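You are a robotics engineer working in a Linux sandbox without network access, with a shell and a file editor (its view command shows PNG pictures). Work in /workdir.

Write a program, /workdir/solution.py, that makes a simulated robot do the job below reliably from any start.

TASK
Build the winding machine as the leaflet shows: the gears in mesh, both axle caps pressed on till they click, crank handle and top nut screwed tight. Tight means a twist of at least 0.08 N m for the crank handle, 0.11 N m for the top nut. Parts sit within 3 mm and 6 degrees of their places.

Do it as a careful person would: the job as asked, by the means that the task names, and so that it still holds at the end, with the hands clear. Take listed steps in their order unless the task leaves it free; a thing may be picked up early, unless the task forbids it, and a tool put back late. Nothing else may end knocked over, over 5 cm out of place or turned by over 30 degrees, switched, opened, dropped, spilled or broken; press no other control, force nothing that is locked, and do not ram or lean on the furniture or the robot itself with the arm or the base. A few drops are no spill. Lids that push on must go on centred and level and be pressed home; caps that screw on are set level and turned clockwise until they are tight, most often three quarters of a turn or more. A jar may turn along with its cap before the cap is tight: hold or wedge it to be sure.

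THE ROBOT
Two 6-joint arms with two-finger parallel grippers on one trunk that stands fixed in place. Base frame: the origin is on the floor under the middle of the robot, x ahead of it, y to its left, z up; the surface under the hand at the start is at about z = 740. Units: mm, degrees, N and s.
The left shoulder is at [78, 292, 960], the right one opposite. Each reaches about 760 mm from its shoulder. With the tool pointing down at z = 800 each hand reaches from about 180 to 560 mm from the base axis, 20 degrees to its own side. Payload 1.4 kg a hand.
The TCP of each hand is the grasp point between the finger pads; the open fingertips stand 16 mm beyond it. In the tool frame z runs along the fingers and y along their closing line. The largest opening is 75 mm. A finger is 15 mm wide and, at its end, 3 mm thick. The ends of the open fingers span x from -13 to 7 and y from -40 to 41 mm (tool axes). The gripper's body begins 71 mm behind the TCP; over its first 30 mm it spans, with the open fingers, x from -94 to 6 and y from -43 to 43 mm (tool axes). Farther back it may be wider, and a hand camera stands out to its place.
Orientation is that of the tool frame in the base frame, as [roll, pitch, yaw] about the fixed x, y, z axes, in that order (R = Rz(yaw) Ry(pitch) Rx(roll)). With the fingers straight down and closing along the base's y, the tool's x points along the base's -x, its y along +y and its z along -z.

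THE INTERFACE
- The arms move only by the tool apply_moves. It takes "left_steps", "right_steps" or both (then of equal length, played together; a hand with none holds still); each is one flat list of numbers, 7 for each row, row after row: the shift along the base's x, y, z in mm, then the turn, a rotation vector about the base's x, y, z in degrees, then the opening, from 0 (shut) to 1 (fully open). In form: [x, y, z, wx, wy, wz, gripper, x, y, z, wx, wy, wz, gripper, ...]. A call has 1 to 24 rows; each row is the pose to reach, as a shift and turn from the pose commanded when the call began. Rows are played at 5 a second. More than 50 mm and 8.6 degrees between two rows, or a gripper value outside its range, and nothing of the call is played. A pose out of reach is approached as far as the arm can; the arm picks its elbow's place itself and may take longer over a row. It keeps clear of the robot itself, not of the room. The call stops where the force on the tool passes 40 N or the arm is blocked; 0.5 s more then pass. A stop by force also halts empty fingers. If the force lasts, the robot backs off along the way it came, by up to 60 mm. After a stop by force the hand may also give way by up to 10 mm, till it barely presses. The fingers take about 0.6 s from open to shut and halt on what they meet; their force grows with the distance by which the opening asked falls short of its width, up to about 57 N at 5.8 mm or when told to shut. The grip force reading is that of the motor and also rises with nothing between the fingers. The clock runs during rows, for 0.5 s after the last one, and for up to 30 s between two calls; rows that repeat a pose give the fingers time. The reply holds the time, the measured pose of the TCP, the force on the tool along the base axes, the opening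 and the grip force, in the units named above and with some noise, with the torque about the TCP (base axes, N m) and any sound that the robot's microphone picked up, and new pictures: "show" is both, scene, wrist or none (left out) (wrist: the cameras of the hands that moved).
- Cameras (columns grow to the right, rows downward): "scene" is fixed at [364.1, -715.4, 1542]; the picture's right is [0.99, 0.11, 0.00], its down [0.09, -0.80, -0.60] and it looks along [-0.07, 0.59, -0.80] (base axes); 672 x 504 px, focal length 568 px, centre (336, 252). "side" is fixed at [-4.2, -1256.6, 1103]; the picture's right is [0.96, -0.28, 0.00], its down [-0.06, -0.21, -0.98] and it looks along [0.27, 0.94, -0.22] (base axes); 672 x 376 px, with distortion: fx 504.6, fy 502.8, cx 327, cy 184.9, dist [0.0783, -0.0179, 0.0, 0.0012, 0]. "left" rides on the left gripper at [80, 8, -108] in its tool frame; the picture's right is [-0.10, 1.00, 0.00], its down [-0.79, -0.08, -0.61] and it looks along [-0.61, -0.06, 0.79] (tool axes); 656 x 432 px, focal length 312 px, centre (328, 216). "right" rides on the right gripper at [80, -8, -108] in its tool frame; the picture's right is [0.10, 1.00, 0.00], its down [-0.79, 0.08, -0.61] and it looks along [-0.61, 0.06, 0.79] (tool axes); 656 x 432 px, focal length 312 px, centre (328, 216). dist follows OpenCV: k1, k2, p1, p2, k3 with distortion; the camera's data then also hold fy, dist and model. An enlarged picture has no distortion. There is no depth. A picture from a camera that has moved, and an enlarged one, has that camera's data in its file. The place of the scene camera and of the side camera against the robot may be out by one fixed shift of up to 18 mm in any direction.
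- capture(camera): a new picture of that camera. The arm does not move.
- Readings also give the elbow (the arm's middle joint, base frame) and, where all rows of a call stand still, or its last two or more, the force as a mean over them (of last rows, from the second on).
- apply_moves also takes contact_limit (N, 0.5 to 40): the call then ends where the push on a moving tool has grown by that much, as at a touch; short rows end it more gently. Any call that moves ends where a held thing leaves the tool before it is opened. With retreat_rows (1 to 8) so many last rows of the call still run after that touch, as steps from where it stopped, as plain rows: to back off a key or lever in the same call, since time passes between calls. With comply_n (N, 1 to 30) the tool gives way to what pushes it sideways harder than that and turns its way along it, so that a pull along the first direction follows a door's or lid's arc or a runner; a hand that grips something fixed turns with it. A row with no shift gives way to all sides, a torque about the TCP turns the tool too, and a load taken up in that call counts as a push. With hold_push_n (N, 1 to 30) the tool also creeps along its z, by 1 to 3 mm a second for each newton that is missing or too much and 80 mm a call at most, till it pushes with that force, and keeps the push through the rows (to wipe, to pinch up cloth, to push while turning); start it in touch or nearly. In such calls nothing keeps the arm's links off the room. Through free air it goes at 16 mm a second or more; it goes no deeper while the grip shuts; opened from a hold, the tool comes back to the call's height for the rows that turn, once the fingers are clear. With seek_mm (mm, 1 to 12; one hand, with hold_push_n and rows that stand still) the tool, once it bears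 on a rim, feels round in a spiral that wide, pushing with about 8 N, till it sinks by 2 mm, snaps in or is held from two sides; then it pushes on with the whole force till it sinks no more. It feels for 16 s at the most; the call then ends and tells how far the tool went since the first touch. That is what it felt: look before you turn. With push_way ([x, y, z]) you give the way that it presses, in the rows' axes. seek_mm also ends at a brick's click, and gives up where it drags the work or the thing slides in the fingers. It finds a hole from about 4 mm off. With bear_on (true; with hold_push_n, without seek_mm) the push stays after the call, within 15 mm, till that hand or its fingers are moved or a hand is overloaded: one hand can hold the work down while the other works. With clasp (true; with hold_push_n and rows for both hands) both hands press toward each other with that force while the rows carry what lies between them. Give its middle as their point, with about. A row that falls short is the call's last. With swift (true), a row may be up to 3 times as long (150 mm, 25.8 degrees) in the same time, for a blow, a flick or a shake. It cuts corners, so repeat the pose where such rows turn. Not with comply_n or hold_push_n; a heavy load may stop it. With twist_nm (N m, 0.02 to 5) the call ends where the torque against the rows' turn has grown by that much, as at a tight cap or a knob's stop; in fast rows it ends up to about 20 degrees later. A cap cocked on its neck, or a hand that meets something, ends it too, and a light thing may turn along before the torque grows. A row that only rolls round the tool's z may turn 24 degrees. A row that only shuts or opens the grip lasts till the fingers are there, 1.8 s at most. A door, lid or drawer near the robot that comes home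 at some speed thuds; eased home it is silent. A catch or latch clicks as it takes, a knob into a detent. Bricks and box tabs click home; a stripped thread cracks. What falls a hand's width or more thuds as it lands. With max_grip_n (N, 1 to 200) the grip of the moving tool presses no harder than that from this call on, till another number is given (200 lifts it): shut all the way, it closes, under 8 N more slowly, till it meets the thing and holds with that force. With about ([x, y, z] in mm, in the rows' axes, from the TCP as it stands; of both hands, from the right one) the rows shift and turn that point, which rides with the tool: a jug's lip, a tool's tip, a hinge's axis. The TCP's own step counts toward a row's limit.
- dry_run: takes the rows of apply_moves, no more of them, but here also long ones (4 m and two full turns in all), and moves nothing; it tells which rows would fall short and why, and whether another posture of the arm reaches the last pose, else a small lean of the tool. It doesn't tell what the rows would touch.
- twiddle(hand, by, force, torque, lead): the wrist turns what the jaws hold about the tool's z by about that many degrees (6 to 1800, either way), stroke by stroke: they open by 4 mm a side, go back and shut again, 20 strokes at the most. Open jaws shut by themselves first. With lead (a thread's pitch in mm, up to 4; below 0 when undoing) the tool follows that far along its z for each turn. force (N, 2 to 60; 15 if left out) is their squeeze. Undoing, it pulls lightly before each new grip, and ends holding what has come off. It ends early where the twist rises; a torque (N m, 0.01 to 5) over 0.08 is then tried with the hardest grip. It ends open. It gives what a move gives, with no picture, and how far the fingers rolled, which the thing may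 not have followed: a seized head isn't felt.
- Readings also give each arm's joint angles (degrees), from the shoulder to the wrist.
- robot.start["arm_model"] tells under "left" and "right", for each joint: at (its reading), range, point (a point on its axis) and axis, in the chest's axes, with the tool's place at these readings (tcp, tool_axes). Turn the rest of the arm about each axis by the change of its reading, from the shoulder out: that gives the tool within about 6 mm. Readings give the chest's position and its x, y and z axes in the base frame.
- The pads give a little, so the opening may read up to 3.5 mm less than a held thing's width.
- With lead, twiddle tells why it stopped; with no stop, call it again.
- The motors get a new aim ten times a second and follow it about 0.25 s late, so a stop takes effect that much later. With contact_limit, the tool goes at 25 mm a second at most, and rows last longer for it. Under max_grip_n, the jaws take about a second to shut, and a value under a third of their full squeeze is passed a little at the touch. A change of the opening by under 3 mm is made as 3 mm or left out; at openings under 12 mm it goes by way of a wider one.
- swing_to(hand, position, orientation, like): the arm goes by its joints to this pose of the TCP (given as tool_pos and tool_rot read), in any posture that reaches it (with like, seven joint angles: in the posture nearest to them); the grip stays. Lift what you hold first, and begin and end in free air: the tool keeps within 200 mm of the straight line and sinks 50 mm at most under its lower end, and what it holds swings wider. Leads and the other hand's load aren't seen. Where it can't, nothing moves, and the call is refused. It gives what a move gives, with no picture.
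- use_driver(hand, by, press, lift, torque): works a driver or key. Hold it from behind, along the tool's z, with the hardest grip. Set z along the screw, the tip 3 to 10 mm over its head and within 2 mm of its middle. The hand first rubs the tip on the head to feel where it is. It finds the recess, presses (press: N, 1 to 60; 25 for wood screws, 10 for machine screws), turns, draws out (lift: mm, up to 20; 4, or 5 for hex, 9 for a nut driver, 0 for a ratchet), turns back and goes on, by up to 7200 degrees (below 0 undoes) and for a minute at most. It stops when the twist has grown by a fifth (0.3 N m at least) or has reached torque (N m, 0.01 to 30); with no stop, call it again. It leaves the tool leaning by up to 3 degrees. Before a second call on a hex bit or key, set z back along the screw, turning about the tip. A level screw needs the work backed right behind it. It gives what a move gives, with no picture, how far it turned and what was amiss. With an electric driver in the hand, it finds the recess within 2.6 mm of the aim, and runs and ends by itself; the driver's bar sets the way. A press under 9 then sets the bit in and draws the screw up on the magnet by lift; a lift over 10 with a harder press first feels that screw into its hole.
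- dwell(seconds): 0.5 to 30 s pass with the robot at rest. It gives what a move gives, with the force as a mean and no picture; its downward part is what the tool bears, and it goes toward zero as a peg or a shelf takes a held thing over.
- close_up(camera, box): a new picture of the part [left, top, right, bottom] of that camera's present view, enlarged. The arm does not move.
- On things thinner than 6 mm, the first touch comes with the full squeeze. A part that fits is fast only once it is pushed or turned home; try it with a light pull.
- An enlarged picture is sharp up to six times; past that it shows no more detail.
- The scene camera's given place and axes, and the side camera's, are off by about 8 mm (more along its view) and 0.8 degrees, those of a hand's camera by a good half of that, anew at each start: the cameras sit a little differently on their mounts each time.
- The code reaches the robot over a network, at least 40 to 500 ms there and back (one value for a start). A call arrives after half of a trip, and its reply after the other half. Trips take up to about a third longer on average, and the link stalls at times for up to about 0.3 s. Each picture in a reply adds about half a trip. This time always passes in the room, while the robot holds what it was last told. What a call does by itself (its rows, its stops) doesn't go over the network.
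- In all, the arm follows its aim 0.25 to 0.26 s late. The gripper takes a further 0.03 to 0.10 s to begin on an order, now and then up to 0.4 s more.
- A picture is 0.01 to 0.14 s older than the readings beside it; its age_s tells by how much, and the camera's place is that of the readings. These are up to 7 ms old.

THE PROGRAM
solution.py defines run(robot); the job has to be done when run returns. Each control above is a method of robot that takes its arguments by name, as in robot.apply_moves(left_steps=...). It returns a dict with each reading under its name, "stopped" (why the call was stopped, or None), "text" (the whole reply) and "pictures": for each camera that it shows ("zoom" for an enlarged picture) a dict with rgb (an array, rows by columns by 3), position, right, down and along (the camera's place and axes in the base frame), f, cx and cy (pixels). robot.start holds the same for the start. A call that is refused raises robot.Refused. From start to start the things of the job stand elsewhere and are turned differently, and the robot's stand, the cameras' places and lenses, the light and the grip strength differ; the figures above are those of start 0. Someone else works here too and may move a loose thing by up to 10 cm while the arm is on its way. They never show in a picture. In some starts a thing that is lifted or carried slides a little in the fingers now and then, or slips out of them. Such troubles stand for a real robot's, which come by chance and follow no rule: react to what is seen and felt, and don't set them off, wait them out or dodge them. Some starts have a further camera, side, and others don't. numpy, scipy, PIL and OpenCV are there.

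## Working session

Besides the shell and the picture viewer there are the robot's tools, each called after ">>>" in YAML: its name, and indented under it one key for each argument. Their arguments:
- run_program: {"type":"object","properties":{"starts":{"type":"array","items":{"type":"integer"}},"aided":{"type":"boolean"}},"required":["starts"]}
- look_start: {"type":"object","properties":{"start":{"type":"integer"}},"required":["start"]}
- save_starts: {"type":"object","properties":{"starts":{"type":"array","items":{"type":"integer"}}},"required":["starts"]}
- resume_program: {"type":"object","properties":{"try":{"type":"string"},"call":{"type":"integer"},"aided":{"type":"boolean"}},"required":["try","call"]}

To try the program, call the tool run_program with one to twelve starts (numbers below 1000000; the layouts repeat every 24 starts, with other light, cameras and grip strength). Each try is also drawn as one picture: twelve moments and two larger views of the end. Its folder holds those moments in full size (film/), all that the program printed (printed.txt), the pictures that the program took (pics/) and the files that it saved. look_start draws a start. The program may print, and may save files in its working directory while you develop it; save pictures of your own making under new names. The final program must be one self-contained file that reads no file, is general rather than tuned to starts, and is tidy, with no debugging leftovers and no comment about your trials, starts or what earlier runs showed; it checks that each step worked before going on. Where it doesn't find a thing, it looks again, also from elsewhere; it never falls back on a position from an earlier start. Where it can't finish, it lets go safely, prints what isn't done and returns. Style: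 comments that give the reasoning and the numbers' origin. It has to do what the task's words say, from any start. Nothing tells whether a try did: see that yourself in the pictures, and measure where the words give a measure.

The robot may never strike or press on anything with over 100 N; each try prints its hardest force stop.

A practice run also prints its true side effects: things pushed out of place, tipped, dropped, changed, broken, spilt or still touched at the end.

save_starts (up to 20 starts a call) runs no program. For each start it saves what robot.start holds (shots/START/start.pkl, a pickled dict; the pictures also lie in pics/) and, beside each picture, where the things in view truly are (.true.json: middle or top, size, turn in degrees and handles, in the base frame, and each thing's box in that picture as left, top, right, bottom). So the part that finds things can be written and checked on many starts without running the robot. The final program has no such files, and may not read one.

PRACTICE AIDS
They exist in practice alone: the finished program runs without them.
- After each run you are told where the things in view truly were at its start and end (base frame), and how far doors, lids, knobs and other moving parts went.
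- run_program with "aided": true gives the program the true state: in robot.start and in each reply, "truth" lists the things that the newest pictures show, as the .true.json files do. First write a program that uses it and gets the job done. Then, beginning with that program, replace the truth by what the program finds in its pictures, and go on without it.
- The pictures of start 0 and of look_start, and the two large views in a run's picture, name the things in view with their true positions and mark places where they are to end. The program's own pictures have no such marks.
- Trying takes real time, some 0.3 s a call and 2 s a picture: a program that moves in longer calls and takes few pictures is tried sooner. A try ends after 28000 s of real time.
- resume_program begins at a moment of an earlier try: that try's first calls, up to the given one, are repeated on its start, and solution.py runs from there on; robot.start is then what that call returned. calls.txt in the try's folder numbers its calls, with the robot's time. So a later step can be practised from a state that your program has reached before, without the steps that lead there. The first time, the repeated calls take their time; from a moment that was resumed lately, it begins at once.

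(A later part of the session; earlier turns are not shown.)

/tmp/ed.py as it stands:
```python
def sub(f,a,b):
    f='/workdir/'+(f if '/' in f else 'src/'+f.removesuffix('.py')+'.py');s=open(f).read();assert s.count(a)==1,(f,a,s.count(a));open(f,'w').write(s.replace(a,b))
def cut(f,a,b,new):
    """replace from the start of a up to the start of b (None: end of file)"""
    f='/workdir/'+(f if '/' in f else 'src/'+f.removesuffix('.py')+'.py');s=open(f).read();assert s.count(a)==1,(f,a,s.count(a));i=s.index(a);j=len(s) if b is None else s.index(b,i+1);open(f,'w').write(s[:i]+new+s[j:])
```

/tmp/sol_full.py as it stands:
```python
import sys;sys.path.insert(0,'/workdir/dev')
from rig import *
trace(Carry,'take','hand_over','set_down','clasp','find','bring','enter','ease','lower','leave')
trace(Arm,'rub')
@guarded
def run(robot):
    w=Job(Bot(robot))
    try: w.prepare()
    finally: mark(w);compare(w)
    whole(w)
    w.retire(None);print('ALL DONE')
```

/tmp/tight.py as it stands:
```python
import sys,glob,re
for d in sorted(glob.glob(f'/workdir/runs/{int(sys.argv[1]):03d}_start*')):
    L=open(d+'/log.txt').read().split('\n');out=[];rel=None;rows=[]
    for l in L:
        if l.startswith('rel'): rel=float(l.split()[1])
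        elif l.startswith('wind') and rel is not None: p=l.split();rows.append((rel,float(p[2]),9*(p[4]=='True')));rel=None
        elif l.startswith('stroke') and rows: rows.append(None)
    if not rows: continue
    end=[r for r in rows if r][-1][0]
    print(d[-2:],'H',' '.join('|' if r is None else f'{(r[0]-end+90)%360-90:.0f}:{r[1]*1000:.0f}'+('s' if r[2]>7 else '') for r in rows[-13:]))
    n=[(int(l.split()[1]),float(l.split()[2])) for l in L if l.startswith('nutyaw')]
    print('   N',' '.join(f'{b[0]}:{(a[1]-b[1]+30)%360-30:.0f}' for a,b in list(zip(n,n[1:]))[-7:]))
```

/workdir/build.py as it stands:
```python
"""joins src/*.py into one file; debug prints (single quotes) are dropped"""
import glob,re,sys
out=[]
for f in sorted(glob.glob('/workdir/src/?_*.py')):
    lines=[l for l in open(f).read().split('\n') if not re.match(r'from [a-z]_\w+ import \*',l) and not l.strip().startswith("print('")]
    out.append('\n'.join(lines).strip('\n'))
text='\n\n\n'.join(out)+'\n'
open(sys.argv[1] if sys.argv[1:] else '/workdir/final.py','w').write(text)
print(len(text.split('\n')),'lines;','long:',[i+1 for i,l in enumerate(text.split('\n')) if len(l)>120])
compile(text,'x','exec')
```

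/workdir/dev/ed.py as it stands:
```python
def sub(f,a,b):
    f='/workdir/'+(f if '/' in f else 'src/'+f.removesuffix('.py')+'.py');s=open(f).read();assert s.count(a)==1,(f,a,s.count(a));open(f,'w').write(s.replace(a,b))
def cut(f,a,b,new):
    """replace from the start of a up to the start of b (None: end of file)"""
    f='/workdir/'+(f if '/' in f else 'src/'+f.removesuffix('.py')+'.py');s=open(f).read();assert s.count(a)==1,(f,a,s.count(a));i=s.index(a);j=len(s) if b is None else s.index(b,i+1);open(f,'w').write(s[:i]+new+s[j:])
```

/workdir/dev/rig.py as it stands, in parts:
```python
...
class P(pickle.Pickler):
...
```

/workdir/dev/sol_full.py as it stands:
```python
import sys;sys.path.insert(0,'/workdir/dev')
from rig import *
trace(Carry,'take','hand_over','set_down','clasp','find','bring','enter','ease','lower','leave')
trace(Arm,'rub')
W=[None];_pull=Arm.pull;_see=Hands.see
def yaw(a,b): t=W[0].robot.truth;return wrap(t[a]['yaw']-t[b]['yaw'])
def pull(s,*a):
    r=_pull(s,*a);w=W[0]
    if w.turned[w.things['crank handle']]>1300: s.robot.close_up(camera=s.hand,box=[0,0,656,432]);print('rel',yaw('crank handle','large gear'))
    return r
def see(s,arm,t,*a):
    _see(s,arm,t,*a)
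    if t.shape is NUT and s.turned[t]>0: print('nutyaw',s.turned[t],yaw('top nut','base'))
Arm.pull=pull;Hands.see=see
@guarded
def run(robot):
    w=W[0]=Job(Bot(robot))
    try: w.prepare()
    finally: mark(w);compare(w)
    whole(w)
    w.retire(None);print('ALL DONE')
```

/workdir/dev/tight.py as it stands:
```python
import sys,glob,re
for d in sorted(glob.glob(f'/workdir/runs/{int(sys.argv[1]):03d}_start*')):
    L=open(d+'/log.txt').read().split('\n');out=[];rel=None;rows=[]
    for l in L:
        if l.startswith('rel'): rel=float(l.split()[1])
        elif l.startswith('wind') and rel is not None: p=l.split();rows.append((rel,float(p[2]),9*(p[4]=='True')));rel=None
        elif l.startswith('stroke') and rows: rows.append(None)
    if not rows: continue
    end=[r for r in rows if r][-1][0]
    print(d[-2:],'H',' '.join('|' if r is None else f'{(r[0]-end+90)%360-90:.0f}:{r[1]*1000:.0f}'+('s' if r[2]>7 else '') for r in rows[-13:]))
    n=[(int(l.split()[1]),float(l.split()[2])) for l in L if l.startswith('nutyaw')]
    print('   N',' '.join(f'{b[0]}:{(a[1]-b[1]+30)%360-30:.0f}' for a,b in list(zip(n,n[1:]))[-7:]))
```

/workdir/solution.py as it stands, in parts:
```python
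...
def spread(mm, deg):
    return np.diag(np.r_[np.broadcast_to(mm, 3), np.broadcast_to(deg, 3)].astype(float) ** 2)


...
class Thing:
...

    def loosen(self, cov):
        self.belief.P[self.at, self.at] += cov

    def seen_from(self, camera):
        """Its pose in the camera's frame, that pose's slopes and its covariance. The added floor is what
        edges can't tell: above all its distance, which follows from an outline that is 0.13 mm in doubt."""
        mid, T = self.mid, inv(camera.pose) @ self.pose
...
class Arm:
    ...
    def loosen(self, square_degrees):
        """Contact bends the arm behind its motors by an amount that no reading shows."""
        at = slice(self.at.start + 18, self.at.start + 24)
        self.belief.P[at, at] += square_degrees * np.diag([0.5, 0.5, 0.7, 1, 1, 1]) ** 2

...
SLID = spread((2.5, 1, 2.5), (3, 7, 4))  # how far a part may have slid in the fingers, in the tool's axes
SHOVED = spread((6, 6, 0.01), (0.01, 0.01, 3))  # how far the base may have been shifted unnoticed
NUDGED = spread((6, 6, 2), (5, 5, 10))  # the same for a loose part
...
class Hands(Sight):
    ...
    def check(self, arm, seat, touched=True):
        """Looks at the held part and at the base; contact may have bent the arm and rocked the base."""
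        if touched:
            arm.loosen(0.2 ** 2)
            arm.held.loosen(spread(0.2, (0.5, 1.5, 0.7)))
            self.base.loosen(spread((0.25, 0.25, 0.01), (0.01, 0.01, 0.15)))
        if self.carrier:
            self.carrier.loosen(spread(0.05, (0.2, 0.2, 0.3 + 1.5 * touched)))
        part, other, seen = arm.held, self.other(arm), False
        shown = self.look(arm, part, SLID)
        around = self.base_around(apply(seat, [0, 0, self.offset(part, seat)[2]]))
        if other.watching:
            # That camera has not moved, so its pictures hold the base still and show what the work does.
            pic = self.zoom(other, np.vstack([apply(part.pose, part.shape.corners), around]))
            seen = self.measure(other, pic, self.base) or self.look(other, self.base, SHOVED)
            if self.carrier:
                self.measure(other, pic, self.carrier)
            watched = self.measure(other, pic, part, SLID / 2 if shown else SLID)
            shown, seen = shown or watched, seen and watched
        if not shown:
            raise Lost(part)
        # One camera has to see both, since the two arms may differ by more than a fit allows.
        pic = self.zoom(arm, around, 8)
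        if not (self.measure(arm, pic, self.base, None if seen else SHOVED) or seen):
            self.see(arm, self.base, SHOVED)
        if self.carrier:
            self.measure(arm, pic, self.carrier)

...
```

View /workdir/v/m.jpg

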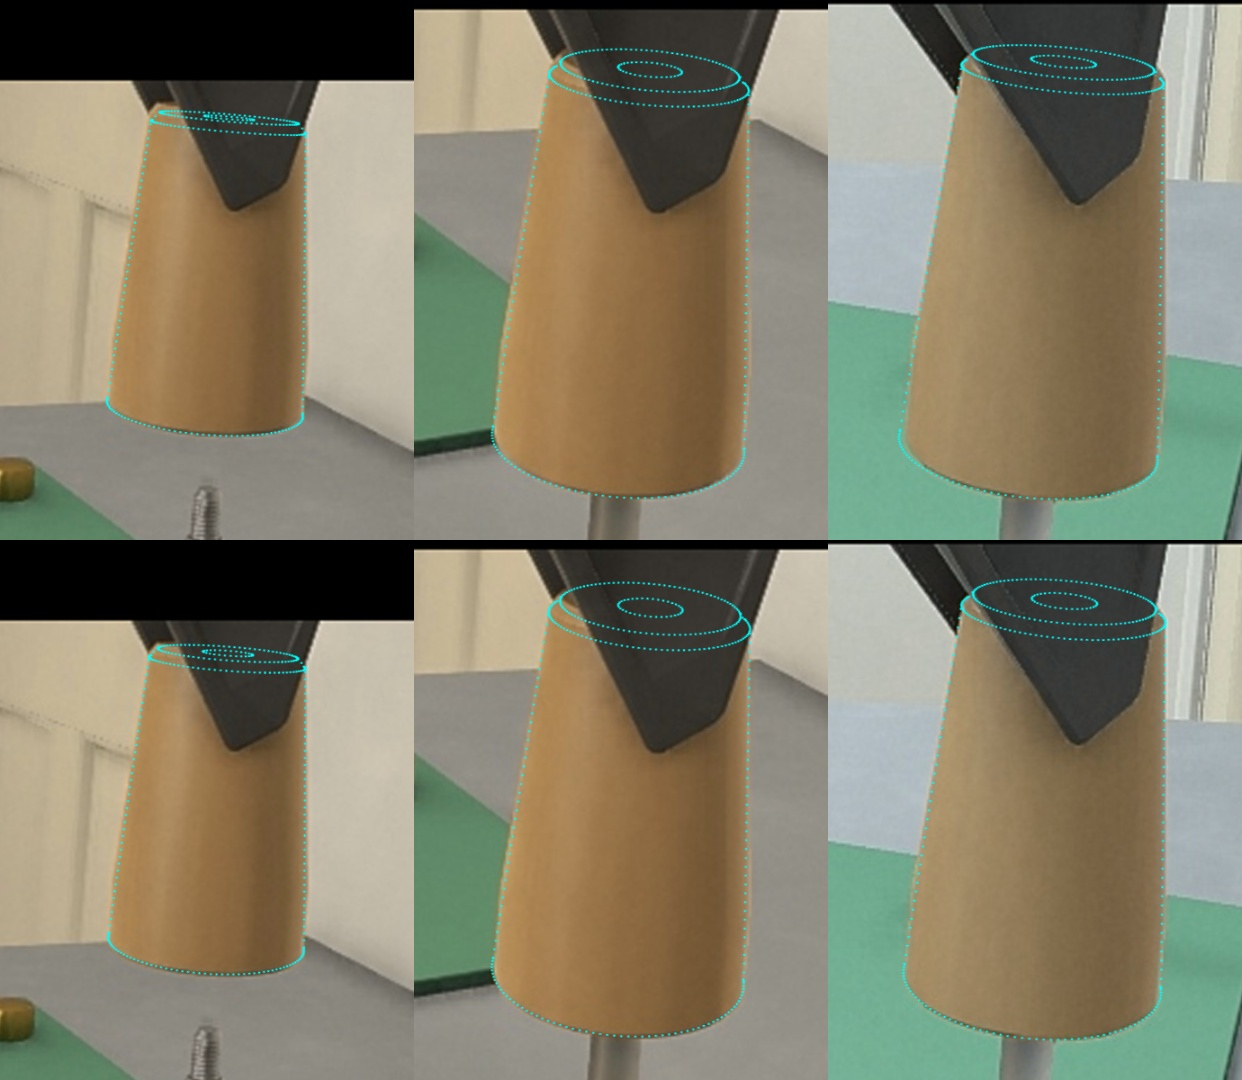

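```bash
cd /workdir; PYTHONPATH=/tmp python3 - <<'E'
from ed import *
sub('c_world','''    def loosen(self, cov):
        self.belief.P[self.at, self.at] += cov
''','''    def loosen(self, cov):
        """Adds doubt, but none about a round part's turn: no outline shows it, so it would only drift."""
        keep, axis = np.eye(6), self.local[:3, 2]
        keep[3:, 3:] -= np.outer(axis, axis) * (self.shape.period == 0)
        self.belief.P[self.at, self.at] += keep @ cov @ keep
''')
sub('h_hands','''SHOVED = spread(''','''PIVOTED = spread((1.8, 0.5, 1.8), (0.4, 5, 0.4))  # that part of it which the hand's own camera tells poorly
SHOVED = spread(''')
sub('h_hands','SLID / 2 if shown else SLID','PIVOTED if shown else SLID')
E
python3 build.py; cp dev/sol_full.py solution.py
```

```text
2747 lines; long: []
```

>>> run_program:
  starts: [137,145,147,156]
  aided: true

```text
start 137: the program ran to its end; ended at 2164 s after 1204 calls; force stops 0; side effects: none; picture: runs/062_start137/film.png
truly, at the start (base frame, mm): machine base middle [324.0, -83.0, 816.0], turned -178.0 degrees; large gear middle [432.0, -276.0, 757.0], turned -172.0 degrees; idler gear middle [219.0, -287.0, 756.0], turned 175.0 degrees; spindle gear middle [468.0, -455.0, 780.0], turned -44.0 degrees; yarn plate middle [250.0, 192.0, 754.0], turned -81.0 degrees; winding core middle [417.0, 286.0, 776.0], turned -94.0 degrees; yarn guide middle [424.0, 341.0, 801.0], turned 5.0 degrees; axle cap middle [207.0, -421.0, 747.0], turned 43.0 degrees; axle cap middle [365.0, -364.0, 753.0], turned 32.0 degrees; crank handle middle [185.0, -388.0, 749.0], turned 36.0 degrees; top nut middle [471.0, 336.0, 754.0], turned -85.0 degrees; machine parts board middle [369.0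, 276.0, 751.0], turned -85.0 degrees; gear board middle [369.0, -371.0, 749.0], turned -89.0 degrees; machine leaflet middle [649.0, -112.0, 873.0], turned -90.0 degrees
truly, at the end (base frame, mm): machine base middle [324.0, -86.0, 816.0], turned -178.0 degrees; large gear middle [250.0, -89.0, 775.0], turned -127.0 degrees; idler gear middle [328.0, -86.0, 775.0], turned 143.0 degrees; spindle gear middle [371.0, -84.0, 798.0], turned -167.0 degrees; yarn plate middle [371.0, -84.0, 812.0], turned 15.0 degrees; winding core middle [371.0, -84.0, 850.0], turned 15.0 degrees; yarn guide middle [444.0, -81.0, 801.0], turned -177.0 degrees; axle cap middle [250.0, -89.0, 794.0], turned 102.0 degrees; axle cap middle [328.0, -86.0, 794.0], turned 154.0 degrees; crank handle middle [227.0, -119.0, 796.0], turned 124.0 degrees; top nut middle [370.0, -84.0, 890.0], turned -124.0 degrees; gear board middle [369.0, -371.0, 749.0], turned -89.0 degrees; machine parts board middle [369.0, 276.0, 751.0], turned -85.0 degrees
truly, parts that move: light switch rocker turns from -7 (shut) to 7 (open) degrees: 7 at the start, 7 to 7 on the way, 7 at the end

start 145: the program ran to its end; ended at 2194 s after 1181 calls; force stops 0; side effects: none; picture: runs/062_start145/film.png
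truly, at the start (base frame, mm): machine base middle [460.0, 65.0, 816.0], turned 131.0 degrees; large gear middle [622.0, -218.0, 757.0], turned 85.0 degrees; idler gear middle [471.0, -143.0, 757.0], turned -126.0 degrees; spindle gear middle [408.0, -345.0, 778.0], turned -17.0 degrees; yarn plate middle [541.0, 300.0, 754.0], turned 169.0 degrees; winding core middle [428.0, 457.0, 776.0], turned 70.0 degrees; yarn guide middle [559.0, 449.0, 801.0], turned -4.0 degrees; axle cap middle [364.0, -130.0, 747.0], turned -92.0 degrees; axle cap middle [498.0, -265.0, 753.0], turned -175.0 degrees; crank handle middle [359.0, -292.0, 750.0], turned -162.0 degrees; top nut middle [669.0, 468.0, 748.0], turned -41.0 degrees; gear board middle [525.0, -227.0, 749.0], turned -92.0 degrees; machine parts board middle [495.0, 393.0, 751.0], turned -94.0 degrees
truly, at the end (base frame, mm): machine base middle [459.0, 65.0, 816.0], turned 130.0 degrees; large gear middle [411.0, 122.0, 775.0], turned 22.0 degrees; idler gear middle [461.0, 62.0, 775.0], turned 113.0 degrees; spindle gear middle [489.0, 29.0, 798.0], turned 82.0 degrees; yarn plate middle [489.0, 29.0, 812.0], turned 174.0 degrees; winding core middle [489.0, 29.0, 850.0], turned -96.0 degrees; yarn guide middle [537.0, -27.0, 801.0], turned -50.0 degrees; axle cap middle [461.0, 62.0, 794.0], turned -84.0 degrees; axle cap middle [411.0, 122.0, 794.0], turned 163.0 degrees; crank handle middle [446.0, 136.0, 796.0], turned -117.0 degrees; top nut middle [489.0, 30.0, 890.0], turned -86.0 degrees; machine parts board middle [495.0, 393.0, 751.0], turned -94.0 degrees; gear board middle [525.0, -227.0, 749.0], turned -92.0 degrees
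truly, parts that move: light switch rocker turns from -7 (shut) to 7 (open) degrees: 7 at the start, 7 to 7 on the way, 7 at the end

start 147: the program ran to its end; ended at 2104 s after 1272 calls; force stops 0; side effects: none; picture: runs/062_start147/film.png
truly, at the start (base frame, mm): machine base middle [396.0, -107.0, 816.0], turned -13.0 degrees; large gear middle [534.0, -385.0, 757.0], turned -24.0 degrees; idler gear middle [380.0, -279.0, 757.0], turned -85.0 degrees; spindle gear middle [281.0, -414.0, 778.0], turned 37.0 degrees; yarn plate middle [476.0, 155.0, 754.0], turned 141.0 degrees; winding core middle [564.0, 333.0, 774.0], turned 148.0 degrees; yarn guide middle [478.0, 291.0, 801.0], turned -2.0 degrees; axle cap middle [570.0, -500.0, 747.0], turned 172.0 degrees; axle cap middle [356.0, -395.0, 753.0], turned 28.0 degrees; crank handle middle [524.0, -536.0, 749.0], turned 115.0 degrees; top nut middle [565.0, 254.0, 752.0], turned 53.0 degrees; gear board middle [433.0, -370.0, 749.0], turned -91.0 degrees; machine parts board middle [416.0, 234.0, 751.0], turned -92.0 degrees
truly, at the end (base frame, mm): machine base middle [395.0, -108.0, 816.0], turned -16.0 degrees; large gear middle [467.0, -128.0, 775.0], turned 177.0 degrees; idler gear middle [391.0, -107.0, 775.0], turned 168.0 degrees; spindle gear middle [350.0, -96.0, 798.0], turned 58.0 degrees; yarn plate middle [350.0, -96.0, 812.0], turned 150.0 degrees; winding core middle [350.0, -96.0, 850.0], turned 150.0 degrees; yarn guide middle [279.0, -76.0, 801.0], turned -16.0 degrees; axle cap middle [467.0, -129.0, 794.0], turned -146.0 degrees; axle cap middle [391.0, -107.0, 794.0], turned 52.0 degrees; crank handle middle [429.0, -126.0, 796.0],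 turned 83.0 degrees; top nut middle [351.0, -96.0, 890.0], turned 19.0 degrees; gear board middle [433.0, -370.0, 749.0], turned -91.0 degrees; machine parts board middle [416.0, 234.0, 751.0], turned -92.0 degrees
truly, parts that move: light switch rocker turns from -7 (shut) to 7 (open) degrees: 7 at the start, 7 to 7 on the way, 7 at the end

start 156: the program ran to its end; ended at 2017 s after 1171 calls; force stops 0; side effects: none; picture: runs/062_start156/film.png
truly, at the start (base frame, mm): machine base middle [501.0, 65.0, 816.0], turned -160.0 degrees; large gear middle [601.0, -176.0, 757.0], turned -17.0 degrees; idler gear middle [465.0, -211.0, 757.0], turned 10.0 degrees; spindle gear middle [415.0, -363.0, 778.0], turned -28.0 degrees; yarn plate middle [557.0, 296.0, 754.0], turned -108.0 degrees; winding core middle [542.0, 473.0, 774.0], turned -15.0 degrees; yarn guide middle [578.0, 395.0, 801.0], turned -18.0 degrees; axle cap middle [398.0, -175.0, 753.0], turned -49.0 degrees; axle cap middle [360.0, -272.0, 747.0], turned 146.0 degrees; crank handle middle [690.0, -320.0, 749.0], turned 25.0 degrees; top nut middle [442.0, 273.0, 754.0], turned -176.0 degrees; machine parts board middle [503.0, 356.0, 751.0], turned -108.0 degrees; gear board middle [522.0, -236.0, 749.0], turned -88.0 degrees
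truly, at the end (base frame, mm): machine base middle [475.0, 69.0, 816.0], turned -162.0 degrees; large gear middle [404.0, 46.0, 775.0], turned 8.0 degrees; idler gear middle [479.0, 70.0, 775.0], turned -86.0 degrees; spindle gear middle [519.0, 84.0, 798.0], turned 86.0 degrees; yarn plate middle [519.0, 84.0, 812.0], turned -92.0 degrees; winding core middle [519.0, 84.0, 850.0], turned -92.0 degrees; yarn guide middle [590.0, 106.0, 801.0], turned -161.0 degrees; axle cap middle [479.0, 70.0, 794.0], turned -62.0 degrees; axle cap middle [404.0, 46.0, 794.0], turned 118.0 degrees; crank handle middle [442.0, 52.0, 796.0], turned -10.0 degrees; top nut middle [519.0, 83.0, 890.0], turned 162.0 degrees; machine parts board middle [503.0, 356.0, 751.0], turned -108.0 degrees; gear board middle [522.0, -236.0, 749.0], turned -88.0 degrees
truly, parts that move: light switch rocker turns from -7 (shut) to 7 (open) degrees: 7 at the start, 7 to 7 on the way, 7 at the end
```

```bash
cd /workdir; ls runs | tail -8; grep -c "" runs/062_*/log.txt; grep TROUBLE runs/062_*/log.txt; python3 /tmp/tight.py 62; diff dev/final_061.py final.py
```

```text
061_start159
061_start160
061_start161
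061_start164
062_start137
062_start145
062_start147
062_start156
runs/062_start137/log.txt:799
runs/062_start145/log.txt:862
runs/062_start147/log.txt:826
runs/062_start156/log.txt:851
runs/062_start137/log.txt:TROUBLE 511 the top nut is not where it was ['build:129', 'obtain:234', 'take:126', 'see:90', '__init__:21']
runs/062_start137/log.txt:TROUBLE 657 the right arm was stopped in row 12 (right hand): the held thing left the tool ['build:131', 'tighten_nut:289', 'turn:297', 'follow:162', 'send:127', 'heed:133']
runs/062_start137/log.txt:TROUBLE 754 the fingers closed to 0 mm on the crank handle ['build:129', 'obtain:234', 'take:123', 'clasp:152']
runs/062_start145/log.txt:TROUBLE 533 the left arm was stopped in row 8 (left hand): the held thing left the tool ['lift:137', 'rise:202', 'line:195', 'follow:162', 'send:127', 'heed:133']
runs/062_start145/log.txt:TROUBLE 1064 the left arm fell 26 mm short ['build:131', 'tighten_handle:338', 'wind:309', 'turn:297', 'follow:166']
runs/062_start147/log.txt:TROUBLE 932 the right arm fell 26 mm short ['build:131', 'tighten_handle:338', 'wind:309', 'turn:297', 'follow:166']
runs/062_start147/log.txt:TROUBLE 1076 the yarn guide does not go on ['build:129', 'put_guide:124', 'enter:231', 'ease:259']
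runs/062_start147/log.txt:TROUBLE 1183 the yarn guide does not go on ['build:129', 'put_guide:129', 'ease:259']
runs/062_start156/log.txt:TROUBLE 761 the left arm was stopped in row 9 (left hand): the held thing left the tool ['build:131', 'tighten_nut:289', 'turn:297', 'follow:162', 'send:127', 'heed:133']
37 H 0:64 1:78 1:84 | 1:42 0:42 1:46 0:59 0:64 0:78 1:85 1:80 0:73
   N 2080:158 2240:58 2400:0 2560:0 2720:-1 2880:1 3040:0
45 H 0:60 0:61 0:57 0:64 0:103 | 0:3 0:40 0:60 0:74 0:70 0:72 0:76
   N 2040:119 2160:96 2280:0 2400:0 2520:0 2640:0 2760:0
47 H 10:43 | 7:48 0:46 -1:53 0:77 0:110 | 0:23 -1:43 -1:64 0:84 0:101
   N 1760:159 1920:160 2080:158 2240:53 2400:0 2560:0 2720:0
56 H 1:59 0:66 1:68 | 1:35 1:86 1:89 0:103 | 1:26 0:48 0:67 0:62s
   N 2500:0 2600:0 2700:0 2800:0 2900:0 3000:0 3100:0
567c567,570
<         self.belief.P[self.at, self.at] += cov
---
>         """Adds doubt, but none about a round part's turn: no outline shows it, so it would only drift."""
>         keep, axis = np.eye(6), self.local[:3, 2]
>         keep[3:, 3:] -= np.outer(axis, axis) * (self.shape.period == 0)
>         self.belief.P[self.at, self.at] += keep @ cov @ keep
1325a1329
> PIVOTED = spread((1.8, 0.5, 1.8), (0.4, 5, 0.4))  # that part of it which the hand's own camera tells poorly
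1521c1525
<             watched = self.measure(other, pic, part, SLID / 2 if shown else SLID)
---
>             watched = self.measure(other, pic, part, PIVOTED if shown else SLID)
```

```bash
cd /workdir; python3 build.py; python3 lint.py final.py | tail -5; cp final.py solution.py; cp final.py dev/final_063.py; rm -rf dev/src_063; cp -r src dev/src_063; wc solution.py; grep -n "open(\|pickle\|truth\|imwrite\|\.save(" solution.py; ls runs | sed 's/.*_start//' | sort -n | uniq | tr '\n' ' '
```

```text
2747 lines; long: []
unused facing in show_underside
unused top in press_cap
unused globals []
unused methods []
unknown attrs ['chain']
  2746  18667 141959 solution.py
0 1 2 3 4 5 6 7 8 9 10 11 12 13 14 15 16 17 18 19 20 21 22 23 24 25 26 27 28 29 30 31 32 33 34 35 36 37 39 40 41 42 43 50 51 53 54 57 58 60 63 65 67 73 76 79 80 83 85 86 88 96 97 98 99 100 101 102 103 104 105 106 107 108 109 110 111 112 113 114 115 116 117 118 119 122 124 126 130 131 132 137 138 140 142 145 147 150 153 155 156 159 160 161 164 
```

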